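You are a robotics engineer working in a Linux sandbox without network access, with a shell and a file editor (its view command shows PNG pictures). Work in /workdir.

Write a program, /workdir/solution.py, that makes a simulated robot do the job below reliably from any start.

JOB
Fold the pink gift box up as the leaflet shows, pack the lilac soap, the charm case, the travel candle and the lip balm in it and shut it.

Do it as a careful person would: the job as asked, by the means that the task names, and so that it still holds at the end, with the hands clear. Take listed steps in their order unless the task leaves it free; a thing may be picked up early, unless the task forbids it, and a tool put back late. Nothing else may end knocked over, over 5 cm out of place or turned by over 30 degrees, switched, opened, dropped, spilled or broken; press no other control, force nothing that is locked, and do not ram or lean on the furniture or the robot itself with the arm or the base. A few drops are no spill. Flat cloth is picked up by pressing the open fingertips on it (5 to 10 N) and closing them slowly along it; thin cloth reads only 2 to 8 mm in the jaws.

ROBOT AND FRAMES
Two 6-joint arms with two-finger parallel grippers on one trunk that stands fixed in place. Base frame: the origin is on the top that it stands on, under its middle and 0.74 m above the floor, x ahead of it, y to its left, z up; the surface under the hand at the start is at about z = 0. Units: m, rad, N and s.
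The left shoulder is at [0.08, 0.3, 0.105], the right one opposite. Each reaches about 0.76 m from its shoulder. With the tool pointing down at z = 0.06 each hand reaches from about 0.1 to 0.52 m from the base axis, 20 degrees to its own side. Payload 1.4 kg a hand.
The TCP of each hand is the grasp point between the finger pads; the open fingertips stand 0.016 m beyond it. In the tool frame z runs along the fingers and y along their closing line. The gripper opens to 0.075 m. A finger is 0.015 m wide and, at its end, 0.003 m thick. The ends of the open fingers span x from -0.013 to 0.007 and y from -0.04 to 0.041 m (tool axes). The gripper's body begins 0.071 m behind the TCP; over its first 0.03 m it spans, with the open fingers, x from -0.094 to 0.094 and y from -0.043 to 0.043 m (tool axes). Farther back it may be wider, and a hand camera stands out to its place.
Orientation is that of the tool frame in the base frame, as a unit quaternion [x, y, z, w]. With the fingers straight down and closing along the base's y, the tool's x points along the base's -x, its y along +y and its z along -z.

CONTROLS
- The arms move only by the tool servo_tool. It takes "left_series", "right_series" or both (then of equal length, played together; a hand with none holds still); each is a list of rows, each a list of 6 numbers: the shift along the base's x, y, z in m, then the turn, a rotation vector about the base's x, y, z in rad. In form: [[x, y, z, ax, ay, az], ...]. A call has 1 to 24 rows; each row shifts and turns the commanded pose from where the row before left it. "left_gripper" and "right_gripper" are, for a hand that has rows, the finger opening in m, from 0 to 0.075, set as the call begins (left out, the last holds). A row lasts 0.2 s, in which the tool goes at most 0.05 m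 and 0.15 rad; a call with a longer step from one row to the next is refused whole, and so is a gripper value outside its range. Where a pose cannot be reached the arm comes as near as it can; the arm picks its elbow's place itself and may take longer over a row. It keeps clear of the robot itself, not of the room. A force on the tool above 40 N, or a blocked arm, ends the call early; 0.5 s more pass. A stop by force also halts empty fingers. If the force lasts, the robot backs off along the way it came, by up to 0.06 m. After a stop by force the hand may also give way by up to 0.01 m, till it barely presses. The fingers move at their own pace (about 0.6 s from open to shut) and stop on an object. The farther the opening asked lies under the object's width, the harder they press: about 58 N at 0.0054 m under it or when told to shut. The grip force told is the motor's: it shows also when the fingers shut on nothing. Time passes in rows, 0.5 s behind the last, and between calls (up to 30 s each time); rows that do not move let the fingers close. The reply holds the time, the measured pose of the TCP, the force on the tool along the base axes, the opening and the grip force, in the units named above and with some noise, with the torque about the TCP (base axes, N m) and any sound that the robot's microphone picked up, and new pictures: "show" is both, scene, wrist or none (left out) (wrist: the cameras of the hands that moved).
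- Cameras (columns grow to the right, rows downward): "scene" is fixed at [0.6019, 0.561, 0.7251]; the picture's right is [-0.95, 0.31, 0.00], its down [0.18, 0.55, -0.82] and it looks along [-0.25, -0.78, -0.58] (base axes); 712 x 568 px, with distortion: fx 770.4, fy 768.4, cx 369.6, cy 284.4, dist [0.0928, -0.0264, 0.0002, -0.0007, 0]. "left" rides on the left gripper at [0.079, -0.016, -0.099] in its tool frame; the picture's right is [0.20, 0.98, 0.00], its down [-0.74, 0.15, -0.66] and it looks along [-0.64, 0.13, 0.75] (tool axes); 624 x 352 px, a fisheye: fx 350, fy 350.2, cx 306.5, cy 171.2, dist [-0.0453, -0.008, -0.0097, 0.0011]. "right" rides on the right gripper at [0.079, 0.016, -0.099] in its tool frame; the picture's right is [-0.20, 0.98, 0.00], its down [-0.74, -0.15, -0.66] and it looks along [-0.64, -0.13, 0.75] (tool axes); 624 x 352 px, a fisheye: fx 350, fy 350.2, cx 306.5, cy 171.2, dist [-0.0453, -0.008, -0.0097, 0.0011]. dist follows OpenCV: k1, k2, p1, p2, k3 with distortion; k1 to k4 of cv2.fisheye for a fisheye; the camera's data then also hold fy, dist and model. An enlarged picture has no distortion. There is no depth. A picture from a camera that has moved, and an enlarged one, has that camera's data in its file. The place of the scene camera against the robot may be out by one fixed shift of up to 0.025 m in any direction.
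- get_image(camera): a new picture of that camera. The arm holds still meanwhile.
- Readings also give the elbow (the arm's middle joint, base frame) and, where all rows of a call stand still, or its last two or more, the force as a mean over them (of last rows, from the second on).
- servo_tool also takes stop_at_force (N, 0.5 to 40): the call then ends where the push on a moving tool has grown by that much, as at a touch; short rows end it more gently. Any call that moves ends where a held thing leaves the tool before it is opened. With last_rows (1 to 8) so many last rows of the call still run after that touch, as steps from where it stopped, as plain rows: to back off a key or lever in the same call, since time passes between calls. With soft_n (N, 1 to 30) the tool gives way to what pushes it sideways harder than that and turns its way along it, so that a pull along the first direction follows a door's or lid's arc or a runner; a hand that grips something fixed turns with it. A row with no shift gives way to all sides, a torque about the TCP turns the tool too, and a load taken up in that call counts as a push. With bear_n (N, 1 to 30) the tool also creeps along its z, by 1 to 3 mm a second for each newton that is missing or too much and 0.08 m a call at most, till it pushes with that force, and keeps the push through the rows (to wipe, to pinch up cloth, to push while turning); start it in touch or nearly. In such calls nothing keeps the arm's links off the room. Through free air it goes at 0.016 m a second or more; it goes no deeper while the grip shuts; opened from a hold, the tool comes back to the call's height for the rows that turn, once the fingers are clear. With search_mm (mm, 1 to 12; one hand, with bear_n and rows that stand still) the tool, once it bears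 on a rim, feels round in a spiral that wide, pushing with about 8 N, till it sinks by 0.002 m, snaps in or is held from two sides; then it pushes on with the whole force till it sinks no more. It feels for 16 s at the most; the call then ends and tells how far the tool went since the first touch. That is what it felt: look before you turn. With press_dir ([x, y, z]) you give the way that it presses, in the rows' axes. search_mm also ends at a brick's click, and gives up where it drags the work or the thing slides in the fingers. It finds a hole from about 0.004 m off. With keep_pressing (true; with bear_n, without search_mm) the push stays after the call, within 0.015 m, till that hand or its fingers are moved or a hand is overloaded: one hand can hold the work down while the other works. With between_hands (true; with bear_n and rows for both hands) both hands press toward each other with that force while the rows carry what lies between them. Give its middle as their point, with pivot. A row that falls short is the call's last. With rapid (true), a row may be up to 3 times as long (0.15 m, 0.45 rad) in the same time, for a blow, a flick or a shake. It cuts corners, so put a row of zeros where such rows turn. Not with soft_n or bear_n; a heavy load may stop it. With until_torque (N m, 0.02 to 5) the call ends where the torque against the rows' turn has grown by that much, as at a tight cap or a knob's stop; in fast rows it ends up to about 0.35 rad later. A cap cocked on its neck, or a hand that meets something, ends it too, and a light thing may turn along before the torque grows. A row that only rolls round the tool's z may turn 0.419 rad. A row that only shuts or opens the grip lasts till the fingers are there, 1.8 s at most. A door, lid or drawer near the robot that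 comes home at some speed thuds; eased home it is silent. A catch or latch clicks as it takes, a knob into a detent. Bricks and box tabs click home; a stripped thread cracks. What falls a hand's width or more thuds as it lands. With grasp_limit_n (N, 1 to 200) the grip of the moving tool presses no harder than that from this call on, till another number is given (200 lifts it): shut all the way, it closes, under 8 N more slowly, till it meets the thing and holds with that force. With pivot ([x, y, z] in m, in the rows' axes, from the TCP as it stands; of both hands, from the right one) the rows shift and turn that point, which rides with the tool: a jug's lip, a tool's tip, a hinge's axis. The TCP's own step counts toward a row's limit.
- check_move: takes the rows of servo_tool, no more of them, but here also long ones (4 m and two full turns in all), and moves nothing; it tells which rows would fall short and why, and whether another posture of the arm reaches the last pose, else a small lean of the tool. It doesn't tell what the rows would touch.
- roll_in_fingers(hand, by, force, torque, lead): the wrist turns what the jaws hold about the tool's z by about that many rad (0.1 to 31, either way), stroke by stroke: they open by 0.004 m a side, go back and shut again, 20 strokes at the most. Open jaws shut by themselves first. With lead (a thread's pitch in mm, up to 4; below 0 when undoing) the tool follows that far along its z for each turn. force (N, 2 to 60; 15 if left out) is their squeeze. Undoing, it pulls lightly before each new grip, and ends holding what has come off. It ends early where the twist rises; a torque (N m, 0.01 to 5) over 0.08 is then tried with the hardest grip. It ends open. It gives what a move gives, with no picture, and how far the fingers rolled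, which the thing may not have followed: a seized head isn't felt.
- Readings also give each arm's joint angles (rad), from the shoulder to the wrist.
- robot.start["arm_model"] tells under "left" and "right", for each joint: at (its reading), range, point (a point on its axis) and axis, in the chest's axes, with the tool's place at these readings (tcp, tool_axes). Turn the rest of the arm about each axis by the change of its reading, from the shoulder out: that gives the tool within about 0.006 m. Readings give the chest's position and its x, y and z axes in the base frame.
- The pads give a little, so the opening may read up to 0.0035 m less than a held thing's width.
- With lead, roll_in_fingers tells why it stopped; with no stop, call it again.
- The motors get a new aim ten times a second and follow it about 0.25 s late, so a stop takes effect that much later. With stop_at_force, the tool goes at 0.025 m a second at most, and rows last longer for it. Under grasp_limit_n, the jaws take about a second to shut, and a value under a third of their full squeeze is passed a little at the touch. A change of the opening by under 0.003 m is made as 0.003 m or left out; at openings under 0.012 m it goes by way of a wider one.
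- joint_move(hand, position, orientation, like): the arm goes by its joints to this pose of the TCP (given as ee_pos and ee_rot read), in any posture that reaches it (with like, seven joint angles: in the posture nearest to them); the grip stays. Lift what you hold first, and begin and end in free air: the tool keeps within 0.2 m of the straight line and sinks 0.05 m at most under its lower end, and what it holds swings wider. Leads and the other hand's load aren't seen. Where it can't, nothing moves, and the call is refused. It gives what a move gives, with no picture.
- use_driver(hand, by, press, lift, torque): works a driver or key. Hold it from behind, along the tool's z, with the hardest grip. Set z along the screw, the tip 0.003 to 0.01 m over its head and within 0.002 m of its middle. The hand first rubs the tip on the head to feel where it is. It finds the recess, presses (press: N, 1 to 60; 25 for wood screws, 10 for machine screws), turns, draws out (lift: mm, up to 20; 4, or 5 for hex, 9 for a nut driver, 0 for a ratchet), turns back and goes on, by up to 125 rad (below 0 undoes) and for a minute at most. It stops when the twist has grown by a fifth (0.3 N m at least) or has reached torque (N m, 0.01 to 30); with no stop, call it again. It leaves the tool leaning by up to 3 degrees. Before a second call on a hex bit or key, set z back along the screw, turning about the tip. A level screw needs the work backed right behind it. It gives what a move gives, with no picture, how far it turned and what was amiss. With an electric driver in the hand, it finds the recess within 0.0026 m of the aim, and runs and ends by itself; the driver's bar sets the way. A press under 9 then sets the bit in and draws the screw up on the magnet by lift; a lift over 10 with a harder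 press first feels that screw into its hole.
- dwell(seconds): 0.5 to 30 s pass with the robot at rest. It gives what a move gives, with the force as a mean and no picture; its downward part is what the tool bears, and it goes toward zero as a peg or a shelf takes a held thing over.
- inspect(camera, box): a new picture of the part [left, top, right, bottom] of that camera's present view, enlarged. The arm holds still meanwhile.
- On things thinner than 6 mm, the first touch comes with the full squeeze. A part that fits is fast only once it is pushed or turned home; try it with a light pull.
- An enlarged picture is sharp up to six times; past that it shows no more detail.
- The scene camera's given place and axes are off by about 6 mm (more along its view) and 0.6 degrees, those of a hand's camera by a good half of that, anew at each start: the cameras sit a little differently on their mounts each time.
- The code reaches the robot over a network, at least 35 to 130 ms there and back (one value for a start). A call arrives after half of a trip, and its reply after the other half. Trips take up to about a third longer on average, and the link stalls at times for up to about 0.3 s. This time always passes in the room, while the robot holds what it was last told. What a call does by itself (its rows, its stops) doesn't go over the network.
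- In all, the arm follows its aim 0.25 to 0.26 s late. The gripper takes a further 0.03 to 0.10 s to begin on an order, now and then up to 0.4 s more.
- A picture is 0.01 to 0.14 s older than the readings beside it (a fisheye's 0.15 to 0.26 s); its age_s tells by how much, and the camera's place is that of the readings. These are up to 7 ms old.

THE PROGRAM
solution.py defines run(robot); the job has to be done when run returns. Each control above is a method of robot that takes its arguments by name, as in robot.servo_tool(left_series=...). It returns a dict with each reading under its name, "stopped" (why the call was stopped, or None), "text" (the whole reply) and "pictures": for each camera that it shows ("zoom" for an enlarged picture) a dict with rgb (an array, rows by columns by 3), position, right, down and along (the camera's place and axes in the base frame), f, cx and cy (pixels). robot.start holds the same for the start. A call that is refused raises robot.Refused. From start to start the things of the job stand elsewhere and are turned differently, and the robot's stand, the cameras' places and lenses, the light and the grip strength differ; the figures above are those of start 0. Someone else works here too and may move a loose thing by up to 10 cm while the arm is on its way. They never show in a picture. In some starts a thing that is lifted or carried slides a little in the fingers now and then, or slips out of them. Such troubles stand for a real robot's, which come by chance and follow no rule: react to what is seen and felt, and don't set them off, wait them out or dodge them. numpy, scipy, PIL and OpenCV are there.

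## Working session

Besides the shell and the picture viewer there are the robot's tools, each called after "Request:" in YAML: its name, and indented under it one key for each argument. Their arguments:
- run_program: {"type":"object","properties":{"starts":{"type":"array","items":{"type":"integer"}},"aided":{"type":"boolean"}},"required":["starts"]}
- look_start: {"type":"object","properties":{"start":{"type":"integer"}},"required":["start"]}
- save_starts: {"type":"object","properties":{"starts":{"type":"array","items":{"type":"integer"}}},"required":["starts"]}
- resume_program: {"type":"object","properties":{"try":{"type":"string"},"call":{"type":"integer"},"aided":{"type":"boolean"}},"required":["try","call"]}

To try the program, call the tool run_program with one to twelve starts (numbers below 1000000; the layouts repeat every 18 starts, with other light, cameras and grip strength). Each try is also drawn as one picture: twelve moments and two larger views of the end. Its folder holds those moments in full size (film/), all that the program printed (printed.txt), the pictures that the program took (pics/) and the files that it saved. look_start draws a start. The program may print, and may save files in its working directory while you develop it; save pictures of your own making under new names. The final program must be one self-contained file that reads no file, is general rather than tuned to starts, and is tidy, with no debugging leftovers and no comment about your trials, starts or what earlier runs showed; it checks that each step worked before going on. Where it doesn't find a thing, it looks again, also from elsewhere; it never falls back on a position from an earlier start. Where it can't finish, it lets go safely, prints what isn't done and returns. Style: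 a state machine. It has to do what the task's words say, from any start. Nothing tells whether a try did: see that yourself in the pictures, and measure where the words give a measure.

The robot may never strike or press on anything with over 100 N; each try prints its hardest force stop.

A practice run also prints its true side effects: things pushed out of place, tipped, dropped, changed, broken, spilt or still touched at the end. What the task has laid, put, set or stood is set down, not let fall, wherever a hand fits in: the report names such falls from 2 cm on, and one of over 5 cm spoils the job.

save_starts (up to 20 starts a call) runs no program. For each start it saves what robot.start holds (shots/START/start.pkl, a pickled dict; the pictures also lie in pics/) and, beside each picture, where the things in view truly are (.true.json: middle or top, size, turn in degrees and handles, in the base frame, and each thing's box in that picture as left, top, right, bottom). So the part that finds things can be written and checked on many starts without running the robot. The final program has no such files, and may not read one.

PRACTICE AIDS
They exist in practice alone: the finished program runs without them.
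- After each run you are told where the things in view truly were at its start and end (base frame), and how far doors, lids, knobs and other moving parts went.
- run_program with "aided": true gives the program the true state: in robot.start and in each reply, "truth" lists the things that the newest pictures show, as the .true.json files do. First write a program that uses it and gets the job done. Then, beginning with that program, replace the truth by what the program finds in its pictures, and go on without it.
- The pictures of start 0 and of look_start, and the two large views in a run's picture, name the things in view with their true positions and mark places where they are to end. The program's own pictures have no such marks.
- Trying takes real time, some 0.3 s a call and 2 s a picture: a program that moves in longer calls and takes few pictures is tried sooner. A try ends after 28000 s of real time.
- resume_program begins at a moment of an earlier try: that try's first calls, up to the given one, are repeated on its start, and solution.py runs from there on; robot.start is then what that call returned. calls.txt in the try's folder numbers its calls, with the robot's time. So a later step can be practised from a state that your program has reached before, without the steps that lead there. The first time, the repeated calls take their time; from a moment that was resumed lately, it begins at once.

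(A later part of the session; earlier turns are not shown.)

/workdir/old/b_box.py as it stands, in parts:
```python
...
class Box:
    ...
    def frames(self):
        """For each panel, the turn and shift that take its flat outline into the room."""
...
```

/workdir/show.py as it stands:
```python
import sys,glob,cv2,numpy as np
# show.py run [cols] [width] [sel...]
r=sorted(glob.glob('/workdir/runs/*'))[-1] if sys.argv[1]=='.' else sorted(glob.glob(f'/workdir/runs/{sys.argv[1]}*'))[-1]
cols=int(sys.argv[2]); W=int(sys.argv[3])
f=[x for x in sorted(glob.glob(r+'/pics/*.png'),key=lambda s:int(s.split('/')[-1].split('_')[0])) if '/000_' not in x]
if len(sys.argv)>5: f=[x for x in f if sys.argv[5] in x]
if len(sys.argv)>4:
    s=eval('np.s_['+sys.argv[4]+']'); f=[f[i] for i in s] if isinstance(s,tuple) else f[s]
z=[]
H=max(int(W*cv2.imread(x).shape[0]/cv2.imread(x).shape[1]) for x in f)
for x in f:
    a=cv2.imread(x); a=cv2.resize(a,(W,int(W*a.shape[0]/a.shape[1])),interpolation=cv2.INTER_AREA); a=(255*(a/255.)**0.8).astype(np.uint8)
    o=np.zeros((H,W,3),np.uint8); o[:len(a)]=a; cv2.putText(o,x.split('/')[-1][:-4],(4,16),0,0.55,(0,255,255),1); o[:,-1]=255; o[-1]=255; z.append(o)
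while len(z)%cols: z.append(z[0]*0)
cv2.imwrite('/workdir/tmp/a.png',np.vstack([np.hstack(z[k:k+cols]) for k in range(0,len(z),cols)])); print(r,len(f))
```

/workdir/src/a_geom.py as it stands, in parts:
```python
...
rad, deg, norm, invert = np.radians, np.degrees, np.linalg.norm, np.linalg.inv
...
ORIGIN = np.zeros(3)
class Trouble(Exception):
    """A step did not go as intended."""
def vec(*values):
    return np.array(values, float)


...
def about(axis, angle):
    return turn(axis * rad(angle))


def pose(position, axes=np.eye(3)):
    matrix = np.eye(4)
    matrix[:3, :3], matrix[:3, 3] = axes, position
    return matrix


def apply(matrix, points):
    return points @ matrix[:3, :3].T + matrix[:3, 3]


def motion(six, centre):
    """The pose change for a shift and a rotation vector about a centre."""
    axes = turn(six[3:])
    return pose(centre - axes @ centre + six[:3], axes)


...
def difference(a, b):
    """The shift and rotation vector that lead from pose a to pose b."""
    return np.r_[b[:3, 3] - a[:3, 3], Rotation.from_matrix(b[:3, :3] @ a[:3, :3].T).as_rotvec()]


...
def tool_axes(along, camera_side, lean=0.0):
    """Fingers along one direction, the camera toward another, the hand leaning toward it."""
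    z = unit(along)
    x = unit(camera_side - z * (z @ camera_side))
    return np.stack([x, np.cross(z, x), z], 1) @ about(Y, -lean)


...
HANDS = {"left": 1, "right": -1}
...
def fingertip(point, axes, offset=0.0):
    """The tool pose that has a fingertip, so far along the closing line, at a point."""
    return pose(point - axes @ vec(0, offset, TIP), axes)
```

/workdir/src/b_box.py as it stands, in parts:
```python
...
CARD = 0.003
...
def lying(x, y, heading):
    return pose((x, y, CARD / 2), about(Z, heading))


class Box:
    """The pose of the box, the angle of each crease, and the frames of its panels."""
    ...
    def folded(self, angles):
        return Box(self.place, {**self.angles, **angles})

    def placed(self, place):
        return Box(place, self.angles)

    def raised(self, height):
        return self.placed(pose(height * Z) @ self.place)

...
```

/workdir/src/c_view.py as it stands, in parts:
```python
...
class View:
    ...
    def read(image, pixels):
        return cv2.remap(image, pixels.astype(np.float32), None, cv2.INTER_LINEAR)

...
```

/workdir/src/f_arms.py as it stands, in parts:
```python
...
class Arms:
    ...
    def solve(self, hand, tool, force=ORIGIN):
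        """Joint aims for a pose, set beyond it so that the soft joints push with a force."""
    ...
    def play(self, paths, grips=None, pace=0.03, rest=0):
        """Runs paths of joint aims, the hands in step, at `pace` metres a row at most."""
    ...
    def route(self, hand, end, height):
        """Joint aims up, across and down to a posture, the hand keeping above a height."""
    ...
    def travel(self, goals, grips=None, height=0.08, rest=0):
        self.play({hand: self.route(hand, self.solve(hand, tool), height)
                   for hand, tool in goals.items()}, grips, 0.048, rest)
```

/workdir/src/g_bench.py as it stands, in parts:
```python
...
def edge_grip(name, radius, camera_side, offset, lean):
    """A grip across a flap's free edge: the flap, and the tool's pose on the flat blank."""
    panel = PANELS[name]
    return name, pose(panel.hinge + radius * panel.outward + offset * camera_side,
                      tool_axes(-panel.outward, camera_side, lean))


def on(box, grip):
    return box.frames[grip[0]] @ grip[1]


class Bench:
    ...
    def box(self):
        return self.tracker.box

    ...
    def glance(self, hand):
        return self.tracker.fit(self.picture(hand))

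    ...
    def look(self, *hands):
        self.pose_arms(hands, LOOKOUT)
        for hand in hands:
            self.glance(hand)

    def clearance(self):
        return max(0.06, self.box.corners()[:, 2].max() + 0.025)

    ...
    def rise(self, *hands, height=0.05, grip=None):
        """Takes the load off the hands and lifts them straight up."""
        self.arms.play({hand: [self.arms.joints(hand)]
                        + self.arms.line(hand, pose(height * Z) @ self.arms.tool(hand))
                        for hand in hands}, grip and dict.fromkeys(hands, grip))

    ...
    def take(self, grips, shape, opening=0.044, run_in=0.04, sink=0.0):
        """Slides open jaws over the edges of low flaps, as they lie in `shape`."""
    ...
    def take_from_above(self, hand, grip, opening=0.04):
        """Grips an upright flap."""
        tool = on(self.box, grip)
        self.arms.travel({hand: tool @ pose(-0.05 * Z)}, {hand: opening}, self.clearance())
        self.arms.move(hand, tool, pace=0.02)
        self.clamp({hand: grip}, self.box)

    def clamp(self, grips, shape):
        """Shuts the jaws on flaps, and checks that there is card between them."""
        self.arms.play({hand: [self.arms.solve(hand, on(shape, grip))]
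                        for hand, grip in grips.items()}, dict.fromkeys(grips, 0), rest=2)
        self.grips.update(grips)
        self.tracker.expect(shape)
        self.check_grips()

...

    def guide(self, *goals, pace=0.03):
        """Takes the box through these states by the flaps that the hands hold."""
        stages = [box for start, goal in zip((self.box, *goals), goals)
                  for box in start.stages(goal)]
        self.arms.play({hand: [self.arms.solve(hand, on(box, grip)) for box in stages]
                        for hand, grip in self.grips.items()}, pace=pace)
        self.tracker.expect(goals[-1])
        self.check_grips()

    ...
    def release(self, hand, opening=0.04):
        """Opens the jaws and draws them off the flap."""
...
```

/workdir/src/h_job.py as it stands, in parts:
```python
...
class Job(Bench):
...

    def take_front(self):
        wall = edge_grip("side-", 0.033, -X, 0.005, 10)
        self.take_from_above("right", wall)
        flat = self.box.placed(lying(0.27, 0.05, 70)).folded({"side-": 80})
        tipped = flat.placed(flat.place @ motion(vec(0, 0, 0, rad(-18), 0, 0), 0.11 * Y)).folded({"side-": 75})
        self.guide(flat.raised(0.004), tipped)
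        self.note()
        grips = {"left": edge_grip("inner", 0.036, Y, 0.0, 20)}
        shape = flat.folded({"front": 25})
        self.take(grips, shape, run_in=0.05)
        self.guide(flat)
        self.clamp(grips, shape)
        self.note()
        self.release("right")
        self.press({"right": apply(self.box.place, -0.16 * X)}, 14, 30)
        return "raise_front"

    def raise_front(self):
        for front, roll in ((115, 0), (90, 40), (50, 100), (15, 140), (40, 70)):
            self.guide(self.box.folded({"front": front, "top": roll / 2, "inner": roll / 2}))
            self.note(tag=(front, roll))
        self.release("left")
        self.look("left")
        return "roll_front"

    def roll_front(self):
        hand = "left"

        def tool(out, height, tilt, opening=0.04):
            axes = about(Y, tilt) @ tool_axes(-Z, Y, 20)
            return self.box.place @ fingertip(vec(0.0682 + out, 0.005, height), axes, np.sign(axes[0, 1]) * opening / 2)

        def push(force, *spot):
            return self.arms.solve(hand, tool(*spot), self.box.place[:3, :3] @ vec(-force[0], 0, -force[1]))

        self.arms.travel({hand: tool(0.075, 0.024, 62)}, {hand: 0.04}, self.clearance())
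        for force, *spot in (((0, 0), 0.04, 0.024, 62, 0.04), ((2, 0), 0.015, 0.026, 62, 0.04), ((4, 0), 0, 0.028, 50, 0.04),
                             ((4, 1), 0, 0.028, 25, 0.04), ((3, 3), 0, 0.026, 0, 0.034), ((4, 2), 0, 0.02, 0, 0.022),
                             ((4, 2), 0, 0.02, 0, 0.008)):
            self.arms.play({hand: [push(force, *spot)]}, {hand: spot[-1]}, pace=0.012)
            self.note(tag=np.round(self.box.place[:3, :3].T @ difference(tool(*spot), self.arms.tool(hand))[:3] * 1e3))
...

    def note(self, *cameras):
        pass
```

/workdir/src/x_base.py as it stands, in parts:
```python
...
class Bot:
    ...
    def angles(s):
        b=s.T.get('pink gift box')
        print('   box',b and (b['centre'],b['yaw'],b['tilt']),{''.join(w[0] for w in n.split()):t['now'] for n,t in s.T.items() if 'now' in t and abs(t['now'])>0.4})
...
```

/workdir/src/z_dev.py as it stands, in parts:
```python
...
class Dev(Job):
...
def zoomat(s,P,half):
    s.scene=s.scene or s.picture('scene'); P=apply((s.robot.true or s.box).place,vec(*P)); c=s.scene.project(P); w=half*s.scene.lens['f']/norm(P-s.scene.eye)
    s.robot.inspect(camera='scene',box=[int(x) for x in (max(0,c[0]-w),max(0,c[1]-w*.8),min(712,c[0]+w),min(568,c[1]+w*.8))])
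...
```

View /workdir/tmp/a.png

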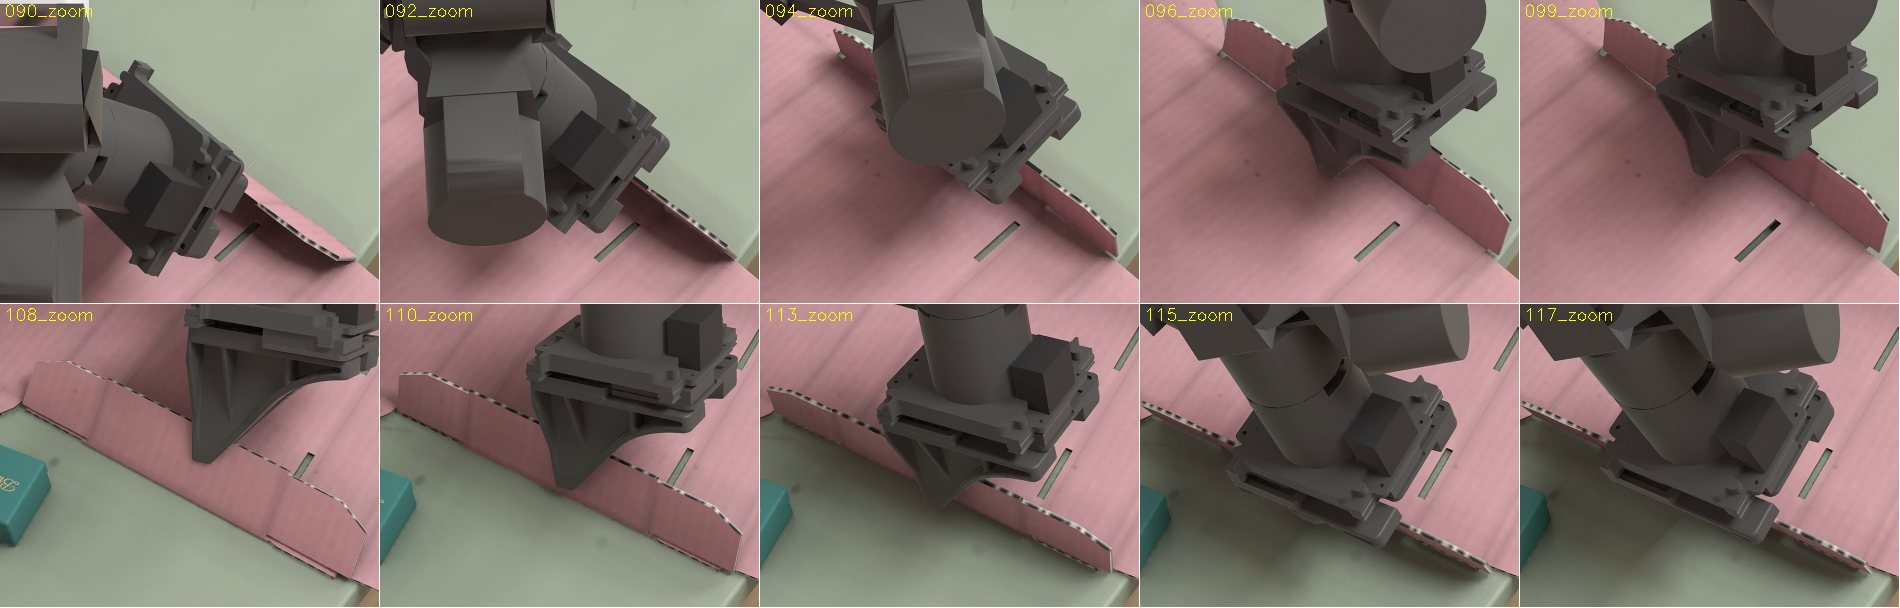

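```bash
cd /workdir && ls exp; for r in 017 018 019 020 021; do echo "#### $r"; tail -n 22 runs/${r}_start15/out.txt | cut -c1-190; done
```

```text
e1.py
e10.py
e11.py
e12.py
e13.py
e14.py
e15.py
e16.py
e2.py
e28.py
e29.py
e3.py
e31.py
e4.py
e5.py
e6.py
e7.py
e8.py
e9.py
#### 017
   box ([0.235, 0.073, 0.002], 92.0, 0) {}
2 10 left pos [0.2697 0.1872 0.0434] err [-6.  18.7 -8.3] [ 4.3  1.3 -0.4] F [ 0.   4.7 -1.9] w 0.0303
   box ([0.234, 0.072, 0.012], 93.0, 6) {'rs': 0.9, 'ls': 6.3, 'bw': 1.8}
3 20 left pos [0.2701 0.1804 0.0771] err [-5.9 20.9 -8.3] [ 5.   1.6 -0.4] F [0.4 5.1 0.1] w 0.0303
   box ([0.234, 0.07, 0.024], 93.0, 14) {'rs': 5.5, 'ls': 13.8, 'bw': 2.7}
4 30 left pos [0.2768 0.1489 0.1117] err [ 0.2  4.2 -5.3] [ 1.1 -0.2 -0.1] F [-0.7  1.2 -2.2] w 0.03
   box ([0.234, 0.073, 0.002], 93.0, 0) {}
   box ([0.234, 0.073, 0.002], 93.0, 0) {}
   box ([0.234, 0.073, 0.002], 93.0, 0) {}
#### 018
   box ([0.387, 0.099, 0.017], 71.0, 19) {'bw': -1.8, 'rfe': -1.8, 'l': -1.0}
5  left pos [0.4837 0.1822 0.0023] err [0. 0. 0.] [0. 0. 0.] F [-3.6  0.6  0.5] w 0.0
5  right pos [ 0.4961 -0.0211  0.024 ] err [0. 0. 0.] [0. 0. 0.] F [-1.7 -0.9  0.6] w 0.0
  >> 6 right hand out of reach, approached as far as the arm can: row 1 (row 1: the arm can't take that pose from this posture; short by 0.014 m and 0.0 rad)
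   box ([0.398, 0.104, 0.009], 66.0, 13) {'bw': -1.8, 'rfe': -1.7, 'l': -1.1}
6  left pos [0.5028 0.1813 0.0035] err [0. 0. 0.] [0. 0. 0.] F [-4.6  1.5  1.3] w 0.0
6  right pos [ 0.4967 -0.0216  0.0237] err [0. 0. 0.] [0. 0. 0.] F [-1.4 -0.3  0.6] w 0.0
  >> 7 right hand out of reach, approached as far as the arm can: row 2 (row 2: the arm can't take that pose from this posture; short by 0.021 m and 0.0 rad)
   box ([0.397, 0.104, 0.002], 65.0, 0) {'rfe': -1.5}
  >> 8 left hand out of reach, approached as far as the arm can: row 4 (row 4: joint 4 at its end (1 is at the shoulder); short by 0.006 m and 0.14 rad)
  >> 10 left hand out of reach, approached as far as the arm can: row 1 (row 1: joint 4 at its end (1 is at the shoulder); short by 0.003 m and 0.105 rad)
10  left pos [0.5181 0.2029 0.0292] err [0. 0. 0.] [0. 0. 0.] F [-2.7 -0.4 -0.3] w 0.03
   box ([0.396, 0.102, 0.002], 64.0, 0) {'fw': -1.3, 'rfe': -1.5, 'rbe': 0.6}
  >> 12 left hand out of reach, approached as far as the arm can: row 1 (row 1: joint 4 at its end (1 is at the shoulder); short by 0.003 m and 0.105 rad)
12  left pos [0.5106 0.2028 0.0228] err [0. 0. 0.] [0. 0. 0.] F [-5.8 -0.8 -1.4] w 0.0
   box ([0.396, 0.102, 0.002], 64.0, 0) {'fw': -1.3, 'rfe': -1.5, 'rbe': 0.6}
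14  left pos [0.3332 0.1883 0.0351] err [-9.6  0.6  2.4] [-0.2  2.7 -0.9] F [ 2.3  0.3 -0.6] w 0.0
   box ([0.396, 0.102, 0.002], 64.0, 0) {'fw': -1.3, 'rfe': -1.5, 'rbe': 0.6}
15 45 left pos [0.3333 0.1833 0.0239] err [-6.9  1.   4.7] [-1.5  2.4  0.4] F [ 2.5  0.6 -0.5] w 0.0
   box ([0.396, 0.102, 0.002], 64.0, 0) {'fw': -1.3, 'rfe': -1.5, 'rbe': 0.6}
   box ([0.396, 0.102, 0.002], 64.0, 0) {'fw': -1.3, 'rfe': -1.5, 'rbe': 0.6}
   box ([0.396, 0.102, 0.002], 64.0, 0) {'fw': -1.3, 'rfe': -1.5, 'rbe': 0.6}
#### 019
  !! stopped 25 stopped in row 2 (left hand): the force on the tool passed its limit at 40 N (the readings are from after the stop); the commanded pose is now the measured one
  >> 25 stops so far: 2, the hardest at 40 N
  >> 25 stopped in row 2 (left hand): the force on the tool passed its limit at 40 N (the readings are from after the stop); the commanded pose is now the measured one
  >> 26 stops so far: 2, the hardest at 40 N
  >> 27 stops so far: 2, the hardest at 40 N
27 110 left pos [0.2449 0.0981 0.0259] err [ 1.3  2.8 -0.3] [ 0.3 -0.2 -0.6] F [0.3 2.1 0.9] w 0.0
   box ([0.171, 0.0, 0.002], 61.0, 0) {'rfe': -0.9, 'rs': 24.3, 'ls': 0.6, 'rbe': 0.5}
  >> 28 stops so far: 2, the hardest at 40 N
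   box ([0.158, -0.016, 0.002], 59.0, 0) {'rfe': -0.9, 'rs': 23.4, 'ls': 0.6, 'rbe': 0.5}
  !! stopped 29 stopped in row 5 (left hand): the force on the tool passed its limit at 40 N (the readings are from after the stop); the commanded pose is now the measured one
  >> 29 stops so far: 3, the hardest at 40 N
  >> 29 stopped in row 5 (left hand): the force on the tool passed its limit at 40 N (the readings are from after the stop); the commanded pose is now the measured one
  >> 30 stops so far: 3, the hardest at 40 N
  >> 31 stops so far: 3, the hardest at 40 N
31 130 left pos [0.2158 0.0414 0.0249] err [3.5 5.8 3.9] [ 1.2 -0.2 -0.4] F [1.1 2.7 0.1] w 0.0
   box ([0.136, -0.048, 0.002], 53.0, 0) {'rfe': -0.9, 'rs': 24.9, 'rbe': 0.5}
  >> 32 stops so far: 3, the hardest at 40 N
   box ([0.121, -0.062, 0.002], 50.0, 0) {'rfe': -0.6, 'rs': 21.4, 'rbe': 0.5}
  >> 34 stops so far: 3, the hardest at 40 N
   box ([0.121, -0.062, 0.002], 50.0, 0) {'rfe': -0.6, 'rs': 21.4, 'rbe': 0.5}
  >> 35 stops so far: 3, the hardest at 40 N
   box ([0.121, -0.062, 0.002], 50.0, 0) {'rfe': -0.6, 'rs': 21.4, 'rbe': 0.5}
#### 020
45 0 folded 41.8 M -0.2 F [1.2908 1.375  1.09  ] free 14.2 tilt 7 39.6
   after hold 42.9 -0.17146109469530774 [1.1773 1.0402 0.18  ]
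45 8 folded 42.9 M -0.18 F [ 0.6594  1.0403 -0.01  ] free 15.8 tilt 6 52.1
70 0 folded 69.8 M -0.15 F [-0.0324  0.2989 -0.74  ] free 20.8 tilt 7 57.0
90 0 folded 90.2 M -0.14 F [-1.2447  1.2427 -0.15  ] free 28.6 tilt 7 62.8
90 0 folded 90.7 M -0.14 F [-0.8555  0.763  -0.3   ] free 28.7 tilt 7 68.2
   after hold 90.9 -0.12571771298502402 [-0.9186  1.0058 -0.36  ]
90 8 folded 90.8 M -0.11 F [-0.9273  0.8824 -0.51  ] free 31.5 tilt 5 82.3
110 0 folded 111.7 M -0.14 F [-1.3021  1.2225 -0.58  ] free 37.8 tilt 7 88.3
130 0 folded 131.5 M -0.11 F [-1.1288  1.5069 -0.02  ] free 46.8 tilt 7 95.0
145 0 folded 142.2 M -0.48 F [-1.649   1.9229  4.36  ] free 53.6 tilt 7 101.9
   after hold 143.9 -0.24215816156981967 [-0.7089  1.0834  2.13  ]
145 8 folded 142.4 M -0.49 F [-1.0726  1.4762  4.15  ] free 54.2 tilt 6 117.2
   box ([0.238, 0.118, 0.027], 75.0, 7) {'rs': 53.7, 'rfe': -5.4, 'rbe': -5.7, 'fw': 1.1, 'wt': 1.3, 'iw': 1.1, 'bw': -4.0, 'rlw': -0.7, 'l': -2.5, 'ls': 1.4, 'lfe': 3.6, 'lbe': 1.1}
   box ([0.238, 0.118, 0.027], 75.0, 7) {'rs': 53.6, 'rfe': -5.4, 'rbe': -5.7, 'fw': 1.0, 'wt': 1.3, 'iw': 1.1, 'bw': -3.9, 'rlw': -0.7, 'l': -2.5, 'ls': 1.4, 'lfe': 3.6, 'lbe': 1.1}
#### 021
   box ([0.244, 0.108, 0.011], 78.0, 5) {'rs': 131.5, 'rfe': -3.1, 'fw': 2.4, 'wt': 1.6, 'rbe': 1.2, 'iw': 1.1, 'bw': -1.0, 'ls': 1.2, 'lfe': 2.6}
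1  left pos [0.2835 0.1585 0.0362] err [0. 0. 0.] [0. 0. 0.] F [-1.3  1.   0.9] w 0.0021
   box ([0.242, 0.096, 0.002], 77.0, 0) {'rs': 67.4, 'rfe': -1.2, 'fw': 1.0, 'wt': 1.3, 'rbe': 1.2, 'iw': 1.1, 'ls': 1.2, 'lfe': 1.2, 'lbe': 1.0}
   box ([0.242, 0.096, 0.002], 77.0, 0) {'rs': 67.4, 'rfe': -1.2, 'fw': 1.0, 'wt': 1.3, 'rbe': 1.2, 'iw': 1.1, 'ls': 1.2, 'lfe': 1.2, 'lbe': 1.0}
5  right pos [0.1836 0.0429 0.0235] err [ 0.2  9.1 29.7] [ 3.1 -1.1 -0.4] F [-0.2 -1.4 15.4] w 0.0
   box ([0.242, 0.096, 0.002], 77.0, 0) {'rs': 67.4, 'rfe': -1.2, 'fw': 1.0, 'wt': 1.3, 'rbe': 1.2, 'iw': 1.1, 'ls': 1.2, 'lfe': 1.2, 'lbe': 1.0, 'llw': 1.1}
[0.52, 0.52, 0.54]
10  left pos [0.343  0.1577 0.0496] err [-2.  -2.8  2.5] [-0.3  0.2  1. ] F [ 0.5 -1.1  4.8] w 0.0021
   box ([0.243, 0.096, 0.002], 76.0, 0) {'rs': 66.0, 'rfe': 47.3, 'fw': 0.9, 'wt': 1.3, 'rbe': 1.2, 'iw': 1.1, 'ls': 1.2, 'lfe': 1.2, 'lbe': 1.0, 'llw': 1.1}
45 47.3 20.4
[0.51, 0.52, 0.55, 0.57]
14  left pos [0.3202 0.1588 0.0547] err [-3.1  1.9  3.6] [-0.5  0.1  1.5] F [-0.5 -0.7  4.2] w 0.0021
   box ([0.244, 0.097, 0.002], 76.0, 0) {'rs': 63.6, 'rfe': 92.2, 'fw': 0.9, 'wt': 1.2, 'rbe': 1.2, 'iw': 1.1, 'ls': 1.1, 'lfe': 1.2, 'lbe': 1.0, 'llw': 1.1}
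90 92.2 44.3
[0.52, 0.54, 0.57, 0.26]
18  left pos [0.3156 0.1688 0.0492] err [ 5.7  2.7 -0.2] [-0.3 -1.7  0.9] F [ 0.1  0.4 -1.1] w 0.0021
   box ([0.247, 0.096, 0.002], 74.0, 0) {'rs': 62.1, 'rfe': 121.9, 'fw': 0.9, 'wt': 1.2, 'rbe': 1.1, 'iw': 1.1, 'ls': 1.1, 'lfe': 1.2, 'lbe': 1.0, 'llw': 1.1}
120 121.9 60.2
   box ([0.247, 0.096, 0.002], 74.0, 0) {'rs': 62.1, 'rfe': 60.1, 'fw': 0.9, 'wt': 1.2, 'rbe': 1.1, 'iw': 1.1, 'ls': 1.1, 'lfe': 1.1, 'lbe': 1.0, 'llw': 1.0}
   box ([0.247, 0.096, 0.002], 74.0, 0) {'rs': 62.1, 'rfe': 60.1, 'fw': 0.9, 'wt': 1.2, 'rbe': 1.1, 'iw': 1.1, 'ls': 1.1, 'lfe': 1.1, 'lbe': 1.0, 'llw': 1.0}
```

```bash
cd /workdir && cat > exp/e33.py <<'E'
def test(self):
    hand = "left"
    def jaws(front, roll, d):
        b=Box(lying(0,0,0),{'front':front,'top':min(90,roll*0.62),'inner':roll-min(90,roll*0.62)})
        O=apply(b.frames['front'],vec(0.0667+0.026,0.005,-CARD/2)); I=apply(b.frames['inner'],vec(0.1164+d,0.005,-CARD/2))
        tilt=np.clip(deg(np.arctan2(I[2]-O[2],O[0]-I[0])),90-front,70); axes = about(Y, tilt) @ tool_axes(-Z, Y, 15)
        w=abs((I-O)@axes[:,1])
        return self.box.place @ fingertip(O, axes, np.sign(axes[0, 1]) * w / 2), w, tilt
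    R=self.box.place[:3,:3]
    T,w,_=jaws(74,67,0.034)
    self.arms.travel({hand: pose(R@vec(0.075,0,0))@T}, {hand: w}, self.clearance())
    self.arms.play({hand:[self.arms.solve(hand,pose(R@vec(0.02,0,0))@T,R@vec(-2,0,0))]},pace=0.012); self.note()
    F=vec(-3.5,0,0)
    for front,roll,d in ((74,67,0.034),(75,85,0.032),(76,100,0.031),(77,115,0.030),(78,130,0.029),(82,145,0.027),(86,160,0.022),(90,175,0.02),(90,190,0.02)):
        T,w,tilt=jaws(front,roll,d)
        self.arms.play({hand: [self.arms.solve(hand,T,R@F)]}, {hand: w}, pace=0.012)
        e=R.T @ difference(T, self.arms.tool(hand))[:3]
        self.note(tag=(front,roll,round(tilt),np.round(e*1e3).tolist()))
        F=F-e*vec(150,0,200)
        if roll>70: self.zoomat((0.06, 0, 0.03), 0.12)
    self.arms.play({hand: [self.arms.solve(hand,pose(R@vec(0.004,0,0.003))@T)]}, {hand: 0.035})
    self.note()
    self.rise('left');self.rise('right')
    self.look(*HANDS)
    return "done"
Dev.test=test
E
./mkdev from=030:roll_front first=test extra=exp/e33.py; python3 dry.py
```

```text
resume 030_start15 call 139
== test call 140 t 0 (265,44,2) h70 fr=23 to=46 in=21 s+71 fe+86 be+83 s-71 fe-72 be-81
== END done call 155 t 22 (265,44,2) h70 fr=23 to=46 in=21 s+71 fe+86 be+83 s-71 fe-72 be-81
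```

Request:
resume_program:
  try: "030_start15"
  call: 139
  aided: true

```text
start 15: the program ran to its end; ended at 293 s after 28 calls; force stops 0; side effects: none; picture: runs/033_start15/film.png
truly, at the start (base frame, m): pink gift box middle [0.198, 0.074, 0.002], turned 91.0 degrees; lilac soap middle [0.235, -0.197, 0.013], turned -100.0 degrees; pink gift box inside top [0.197, 0.074, 0.003], turned 91.0 degrees; charm case middle [0.198, -0.108, 0.015], turned -169.0 degrees; travel candle middle [0.369, 0.265, 0.014], turned 104.0 degrees; lip balm middle [0.21, 0.448, 0.012], turned -155.0 degrees; pink gift box right front ear middle [0.286, 0.189, 0.002], turned to -0.0 degrees (shut 90.0, open 0.0); pink gift box inner wall middle [0.336, 0.078, 0.002], turned to 0.0 degrees (shut 90.0, open 0.0); pink gift box right side middle [0.196, 0.187, 0.002], turned to 0.0 degrees (shut 90.0, open 0.0); pink gift box wall top middle [0.311, 0.077, 0.002], turned to -0.0 degrees (shut 90.0, open 0.0); pink gift box front wall middle [0.287, 0.076, 0.002], turned to -0.0 degrees (shut 90.0, open 0.0); pink gift box left front ear middle [0.291, -0.036, 0.002], turned to -0.0 degrees (shut 90.0, open 0.0); pink gift box right back ear middle [0.108, 0.185, 0.002], turned to 0.0 degrees (shut 90.0, open 0.0); pink gift box left side middle [0.201, -0.039, 0.002], turned to 0.0 degrees (shut 90.0, open 0.0); pink gift box back wall middle [0.11, 0.072, 0.002], turned to -0.0 degrees (shut 90.0, open 0.0); pink gift box left back ear middle [0.113, -0.041, 0.002], turned to 0.0 degrees (shut 90.0, open 0.0)
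truly, at the end (base frame, m): pink gift box middle [0.265, 0.044, 0.002], turned 160.0 degrees; lilac soap middle [0.245, -0.428, 0.013], turned -126.0 degrees; pink gift box inside top [0.265, 0.042, 0.003], turned 160.0 degrees; charm case middle [0.266, -0.247, 0.015], turned -168.0 degrees; travel candle middle [0.306, 0.473, 0.014], turned 128.0 degrees; lip balm middle [0.21, 0.448, 0.012], turned -155.0 degrees; pink gift box inner wall middle [0.293, 0.12, 0.061], turned to 20.1 degrees (shut 90.0, open 0.0); pink gift box wall top middle [0.297, 0.13, 0.039], turned to 46.4 degrees (shut 90.0, open 0.0); pink gift box left back ear middle [0.313, -0.045, 0.029], turned to 80.7 degrees (shut 90.0, open 0.0); pink gift box left front ear middle [0.359, 0.085, 0.03], turned to 74.3 degrees (shut 90.0, open 0.0); pink gift box front wall middle [0.293, 0.119, 0.019], turned to 53.1 degrees (shut 90.0, open 0.0); pink gift box left side middle [0.358, 0.01, 0.022], turned to 71.8 degrees (shut 90.0, open 0.0); pink gift box right front ear middle [0.22, 0.13, 0.03], turned to 85.7 degrees (shut 90.0, open 0.0); pink gift box left lid wing middle [0.302, -0.155, 0.002], turned to 0.2 degrees (shut 90.0, open 0.0); pink gift box back wall middle [0.235, -0.039, 0.002], turned to -0.0 degrees (shut 90.0, open 0.0); pink gift box right side middle [0.173, 0.078, 0.022], turned to 71.8 degrees (shut 90.0, open 0.0)
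truly, parts that move: pink gift box right front ear turns from 90 (shut) to 0 (open) degrees: -0 at the start, -0 to 127.6 on the way, 85.7 at the end; pink gift box inner wall turns from 90 (shut) to 0 (open) degrees: 0 at the start, 0 to 25.3 on the way, 20.1 at the end; pink gift box right side turns from 90 (shut) to 0 (open) degrees: 0 at the start, 0 to 71.8 on the way, 71.8 at the end; pink gift box wall top turns from 90 (shut) to 0 (open) degrees: -0 at the start, -0 to 70.9 on the way, 46.4 at the end; pink gift box front wall turns from 90 (shut) to 0 (open) degrees: -0 at the start, -0 to 94.7 on the way, 53.1 at the end; pink gift box left front ear turns from 90 (shut) to 0 (open) degrees: -0 at the start, -0 to 126 on the way, 74.3 at the end; pink gift box right back ear turns from 90 (shut) to 0 (open) degrees: 0 at the start, 0 to 82.9 on the way, 82.9 at the end; pink gift box left side turns from 90 (shut) to 0 (open) degrees: 0 at the start, 0 to 71.8 on the way, 71.8 at the end
```

```bash
cd /workdir && ./out 190; python3 show.py . 4 400 0:8 zoom
```

```text
== test call 140 t 266 (265,44,2) h70 fr=23 to=46 in=21 s+71 fe+86 be+83 s-71 fe-72 be-81
   142  (265,44,2) h70 fr=32 to=57 in=21 s+71 fe+86 be+83 s-71 fe-72 be-81 | w 51.9 0.0 F [1, 7, 5] [1, -3, 14]
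   143 (74, 67, 61, [-3.0, -3.0, 22.0]) (265,44,2) h70 fr=80 to=58 in=18 s+71 fe+102 be+83 s-71 fe-102 be-81 | w 51.6 0.0 F [3, 5, 7] [0, -1, 16]
   144 (75, 85, 48, [-8.0, -3.0, 23.0]) (265,43,2) h70 fr=87 to=56 in=16 s+71 fe+110 be+83 s-71 fe-109 be-81 | w 45.9 0.0 F [-1, 3, 9] [1, -2, 15]
   147 (76, 100, 37, [-11.0, -3.0, 23.0]) (265,43,2) h70 fr=90 to=56 in=15 s+71 fe+114 be+83 s-71 fe-113 be-81 | w 41.1 0.0 F [0, 3, 17] [0, -1, 15]
   149 (77, 115, 25, [-10.0, -4.0, 20.0]) (265,44,2) h70 fr=90 to=58 in=12 s+71 fe+115 be+83 s-71 fe-114 be-81 | w 35.4 0.0 F [-2, 2, 21] [0, -2, 15]
   151 (78, 130, 13, [-7.0, -3.0, 15.0]) (265,44,2) h70 fr=90 to=56 in=24 s+71 fe+119 be+83 s-71 fe-117 be-81 | w 31.2 0.0 F [-2, 2, 24] [1, -1, 15]
   153 (82, 145, 8, [-8.0, -1.0, 13.0]) (265,44,2) h70 fr=95 to=56 in=25 s+71 fe+125 be+83 s-71 fe-124 be-81 | w 25.5 0.0 F [-2, 2, 25] [1, -2, 15]
   155 (86, 160, 4, [-7.0, -1.0, 14.0]) (265,44,2) h70 fr=95 to=57 in=24 s+71 fe+126 be+83 s-71 fe-124 be-81 | w 18.3 0.0 F [-3, 1, 30] [0, 0, 16]
   157 (90, 175, 0, [-8.0, -1.0, 15.0]) (265,43,2) h70 fr=94 to=63 in=18 s+71 fe+127 be+83 s-71 fe-125 be-81 | w 12.0 0.0 F [-2, -1, 31] [0, -2, 15]
   159 (90, 190, 0, [-10.0, -1.0, 14.0]) (265,44,2) h70 fr=93 to=71 in=11 s+71 fe+128 be+83 s-71 fe-126 be-81 | w 7.2 0.0 F [-3, -3, 34] [1, -2, 14]
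   161  (265,44,2) h70 fr=93 to=67 in=17 s+71 fe+128 be+83 s-71 fe-126 be-81 | w 35.4 0.0 F [-2, 1, 12] [-2, -2, 15]
== END done call 166 t 293 (265,44,2) h70 fr=53 to=46 in=20 s+72 fe+86 be+83 s-72 fe-74 be-81
/workdir/runs/033_start15 8
```

View /workdir/tmp/a.png

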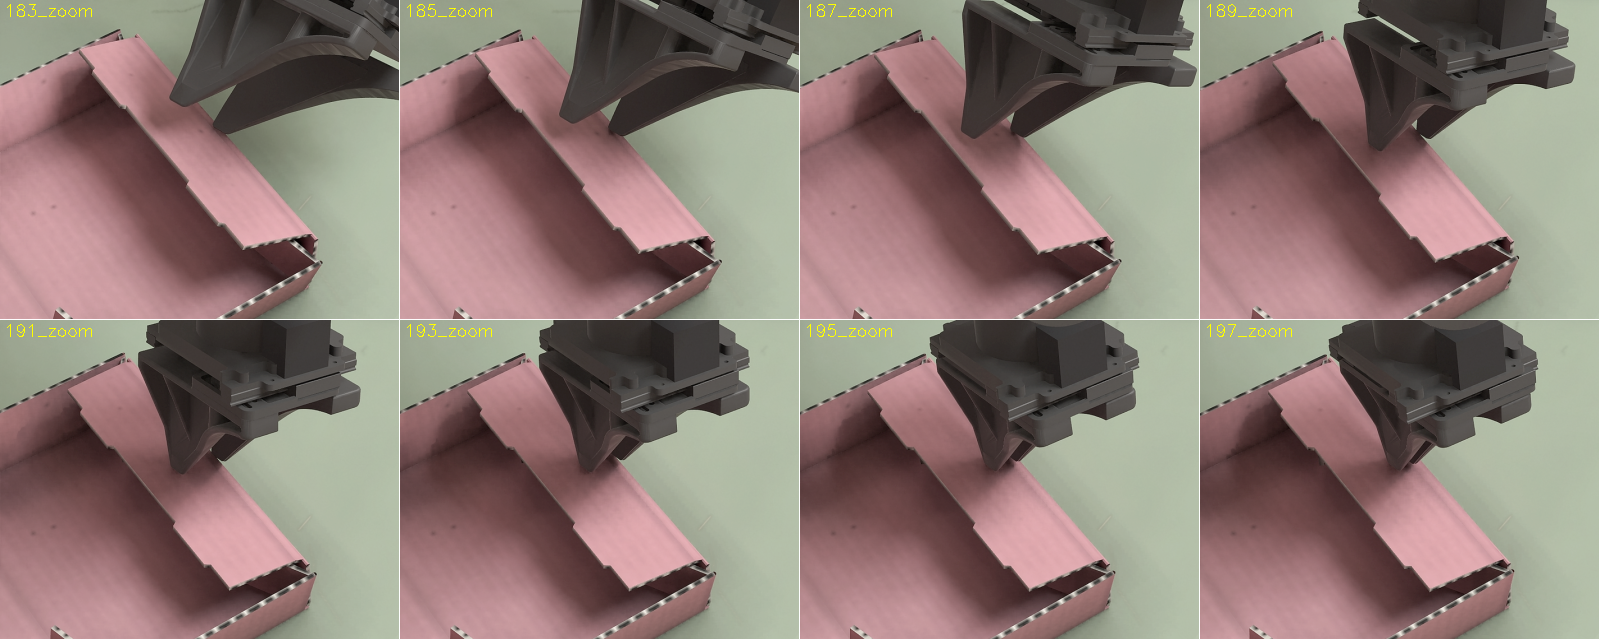

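```bash
cd /workdir
python3 - <<'E'
s=open('src/g_bench.py').read()
s=s.replace('''    def guide(self, *goals, pace=0.03):''','''    def guide(self, *goals, pace=0.03, **forces):''').replace("self.arms.solve(hand, on(box, grip)) for box in stages","self.arms.solve(hand, on(box, grip), forces.get(hand, ORIGIN))\n                               for box in stages")
open('src/g_bench.py','w').write(s)
s=open('src/h_job.py').read()
a=s.index('    def take_front(self'); b=s.index('    def note(')
s=s[:a]+'''    def take_front(self):
        wall = edge_grip("side-", 0.033, -X, 0.04, 28)
        self.take_from_above("right", wall)
        flat = self.box.placed(lying(0.27, 0.05, 70)).folded({"side-": 80})
        tipped = flat.placed(flat.place @ motion(vec(0, 0, 0, rad(-18), 0, 0), 0.11 * Y)).folded({"side-": 75})
        self.guide(flat.raised(0.004), tipped)
        self.note()
        grips = {"left": edge_grip("inner", 0.03, Y, 0.015, 20)}
        shape = flat.folded({"front": 25})
        self.take(grips, shape, run_in=0.05)
        self.guide(flat)
        self.clamp(grips, shape)
        self.note()
        return "raise_front"

    def raise_front(self):
        inward = -self.box.place[:3, 0]
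        self.guide(self.box.folded({"side-": 94}), right=-14 * Z)
        self.note()
        self.guide(self.box.folded({"front": 90, "top": 5, "inner": 5}), right=-14 * Z - 2 * inward, left=2 * inward)
        self.note()
        self.zoomat((0.06, 0, 0.03), 0.12)
        self.guide(self.box.folded({"front": 50}), right=-14 * Z)
        self.release("left")
        self.note()
        self.glance("left")
        return "roll_front"

    def roll_front(self):
        hand, opening = "left", 0.038
        axes = self.box.place[:3, :3]

        def aim(point, tilt, offset, force):
            tool = fingertip(point, about(Y, tilt) @ tool_axes(-Z, Y, 15), offset)
            self.want = self.box.place @ tool
            return self.arms.solve(hand, self.box.place @ tool, axes @ force)

        def push(front, roll, force, gap=0.0):
            frame = Box(lying(0, 0, 0), {"front": front, "top": roll / 2, "inner": roll / 2}).frames["inner"]
            return aim(apply(frame, vec(0.142, 0.015, -CARD / 2 - gap)), 25, -opening / 2 - 0.002,
                       force * (frame[:3, 2] - 0.5 * np.sin(rad(roll)) * X))

        def report(n):
            self.note(tag=(n, np.round(axes.T @ difference(self.want, self.arms.tool(hand))[:3] * 1e3).tolist()))
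            self.zoomat((0.06, 0, 0.03), 0.14)

        start = self.box.angles["front"]
        if start < 30:
            raise Trouble("the front wall is not up")
        self.arms.play({hand: self.arms.route(hand, push(start, 8, 0, 0.02), 0.0)}, {hand: opening})
        self.arms.play({hand: [push(a, 10, 2.5 * (a - start) / (90 - start)) for a in np.linspace(start, 90, 5)]}, pace=0.02)
        report(0)
        for rolls in ((25, 40, 55), (70, 85, 95)):
            self.arms.play({hand: [push(90, a, 3.5) for a in rolls]}, pace=0.012)
            report(rolls[-1])
        for width, height, tilt in ((0.036, 0.028, 10), (0.03, 0.024, 0), (0.02, 0.02, 0), (0.007, 0.02, 0)):
            self.arms.play({hand: [aim(vec(0.0682, 0.015, height), tilt, width / 2, vec(-4, 0, -3))]}, {hand: width}, 0.012)
            report(width)
        self.arms.play({hand: [aim(vec(0.0633, 0.015, 0.024), 0, 0, ORIGIN)]}, {hand: 0.035})
        self.note()
        self.rise("left")
        self.note()
        self.glance("left")
        return "fold_wings"

    def fold_wings(self):
        return "done"

'''+s[b:]
s=s.replace('''self.arms.play({hand: self.arms.route(hand, push(start, 8, 0, 0.02), 0.0)}, {hand: opening})''','''self.arms.play({hand: self.arms.route(hand, push(start, 8, 0, 0.03), self.clearance())}, {hand: opening})''')
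open('src/h_job.py','w').write(s)
E
./mkdev from=030:take_front; python3 dry.py
```

```text
resume 030_start15 call 116
== take_front call 117 t 0 (359,-25,2) h-1 s+70 fe+85 be+83 s-70 fe-72 be-81
   warn ['take', 'travel'] {('tight', 'left'): array([ 0.28,  0.29,  1.7 ,  1.54, -1.1 ,  0.62])}
== raise_front call 125 t 16 (359,-25,2) h-1 s+70 fe+85 be+83 s-70 fe-72 be-81
== roll_front call 130 t 24 (359,-25,2) h-1 s+70 fe+85 be+83 s-70 fe-72 be-81
   warn [] {('body', 'body'): 0.01, ('body', 'motor'): 0.023}
   warn [] {('body', 'motor'): 0.024, ('body', 'body'): 0.012}
   warn [] {('body', 'body'): 0.016}
== fold_wings call 140 t 36 (359,-25,2) h-1 s+70 fe+85 be+83 s-70 fe-72 be-81
== END done call 140 t 36 (359,-25,2) h-1 s+70 fe+85 be+83 s-70 fe-72 be-81
```

Request:
resume_program:
  try: "030_start15"
  call: 116
  aided: true

```text
start 15: the program ran to its end; ended at 250 s after 20 calls; force stops 0; side effects: pamper box left side is still touched; picture: runs/034_start15/film.png
truly, at the start (base frame, m): pink gift box middle [0.198, 0.074, 0.002], turned 91.0 degrees; lilac soap middle [0.235, -0.197, 0.013], turned -100.0 degrees; pink gift box inside top [0.197, 0.074, 0.003], turned 91.0 degrees; charm case middle [0.198, -0.108, 0.015], turned -169.0 degrees; travel candle middle [0.369, 0.265, 0.014], turned 104.0 degrees; lip balm middle [0.21, 0.448, 0.012], turned -155.0 degrees; pink gift box right front ear middle [0.286, 0.189, 0.002], turned to -0.0 degrees (shut 90.0, open 0.0); pink gift box inner wall middle [0.336, 0.078, 0.002], turned to 0.0 degrees (shut 90.0, open 0.0); pink gift box right side middle [0.196, 0.187, 0.002], turned to 0.0 degrees (shut 90.0, open 0.0); pink gift box wall top middle [0.311, 0.077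, 0.002], turned to -0.0 degrees (shut 90.0, open 0.0); pink gift box front wall middle [0.287, 0.076, 0.002], turned to -0.0 degrees (shut 90.0, open 0.0); pink gift box left front ear middle [0.291, -0.036, 0.002], turned to -0.0 degrees (shut 90.0, open 0.0); pink gift box right back ear middle [0.108, 0.185, 0.002], turned to 0.0 degrees (shut 90.0, open 0.0); pink gift box left side middle [0.201, -0.039, 0.002], turned to 0.0 degrees (shut 90.0, open 0.0); pink gift box back wall middle [0.11, 0.072, 0.002], turned to -0.0 degrees (shut 90.0, open 0.0); pink gift box left back ear middle [0.113, -0.041, 0.002], turned to 0.0 degrees (shut 90.0, open 0.0)
truly, at the end (base frame, m): pink gift box middle [0.264, 0.047, 0.002], turned 161.0 degrees; lilac soap middle [0.245, -0.428, 0.013], turned -126.0 degrees; pink gift box inside top [0.263, 0.045, 0.003], turned 161.0 degrees; charm case middle [0.266, -0.248, 0.015], turned -172.0 degrees; travel candle middle [0.306, 0.473, 0.014], turned 128.0 degrees; pink gift box left side middle [0.349, 0.018, 0.023], turned to 92.1 degrees (shut 90.0, open 0.0); pink gift box left back ear middle [0.305, -0.038, 0.022], turned to 80.8 degrees (shut 90.0, open 0.0); pink gift box inner wall middle [0.304, 0.166, 0.037], turned to 1.0 degrees (shut 90.0, open 0.0); pink gift box wall top middle [0.299, 0.151, 0.019], turned to 28.1 degrees (shut 90.0, open 0.0); pink gift box front wall middle [0.292, 0.129, 0.009], turned to 19.5 degrees (shut 90.0, open 0.0); pink gift box left front ear middle [0.344, 0.087, 0.022], turned to 88.3 degrees (shut 90.0, open 0.0); pink gift box right front ear middle [0.215, 0.133, 0.031], turned to 85.3 degrees (shut 90.0, open 0.0); pink gift box back wall middle [0.235, -0.036, 0.002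], turned to 0.4 degrees (shut 90.0, open 0.0); pink gift box left lid wing middle [0.305, -0.151, 0.002], turned to 0.3 degrees (shut 90.0, open 0.0); pink gift box lid middle [0.208, -0.115, 0.002], turned to -0.0 degrees (shut 90.0, open 0.0); pink gift box right back ear middle [0.17, 0.009, 0.03], turned to 82.9 degrees (shut 90.0, open 0.0)
truly, parts that move: pink gift box right front ear turns from 90 (shut) to 0 (open) degrees: -0 at the start, -0.3 to 166.9 on the way, 85.3 at the end; pink gift box inner wall turns from 90 (shut) to 0 (open) degrees: 0 at the start, 0 to 7.7 on the way, 1 at the end; pink gift box right side turns from 90 (shut) to 0 (open) degrees: 0 at the start, 0 to 72.8 on the way, 70.3 at the end; pink gift box wall top turns from 90 (shut) to 0 (open) degrees: -0 at the start, -0 to 52.5 on the way, 28.1 at the end; pink gift box front wall turns from 90 (shut) to 0 (open) degrees: -0 at the start, -0 to 44.7 on the way, 19.5 at the end; pink gift box left front ear turns from 90 (shut) to 0 (open) degrees: -0 at the start, -1.1 to 140.4 on the way, 88.3 at the end; pink gift box right back ear turns from 90 (shut) to 0 (open) degrees: 0 at the start, -1.3 to 158.7 on the way, 82.9 at the end; pink gift box left side turns from 90 (shut) to 0 (open) degrees: 0 at the start, 0 to 92.1 on the way, 92.1 at the end
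```

```bash
cd /workdir && ./out 190; python3 show.py . 5 380 0:10 zoom
```

```text
== take_front call 117 t 224 (359,-25,2) h-1 s+70 fe+85 be+83 s-70 fe-72 be-81
   121  (263,43,28) h70 nose-2 roll-14 s+70 fe+85 be+83 s-79 fe-72 be-81 | w 75.0 2.1 F [-1, 1, 0] [1, 1, -1]
   127  (267,47,2) h70 fr=15 to=6 in=5 s+70 fe+85 be+83 s-80 fe-72 be-81 | w 2.1 2.1 F [2, 0, 0] [-1, -1, 2]
== raise_front call 127 t 242 (267,47,2) h70 fr=15 to=6 in=5 s+70 fe+85 be+83 s-80 fe-72 be-81
   128  (267,48,3) h70 nose+1 roll+0 fr=8 to=10 in=8 s+70 fe+85 be+83 s-90 fe-71 be-81 | w 2.1 2.1 F [2, 0, 0] [3, 0, 16]
   129  (262,46,2) h72 fr=44 to=52 in=7 s+70 fe+85 be+83 s-92 fe-88 be-81 | w 2.1 2.1 F [0, 4, -2] [0, 0, 13]
   134  (264,47,2) h71 fr=20 to=28 s+70 fe+85 be+83 s-92 fe-88 be-81 | w 39.9 2.1 F [0, 0, -1] [0, 1, 16]
== roll_front call 135 t 250 (264,47,2) h71 fr=20 to=28 s+70 fe+85 be+83 s-92 fe-88 be-81
Traceback (most recent call last):
  File "solution.py", line 991, in run
    j.state=getattr(j,j.state)()
            ~~~~~~~~~~~~~~~~~~^^
  File "solution.py", line 882, in roll_front
    raise Trouble("the front wall is not up")
<run_path>.Trouble: the front wall is not up

== END roll_front call 135 t 250 (264,47,2) h71 fr=20 to=28 s+70 fe+85 be+83 s-92 fe-88 be-81
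/workdir/runs/034_start15 2
```

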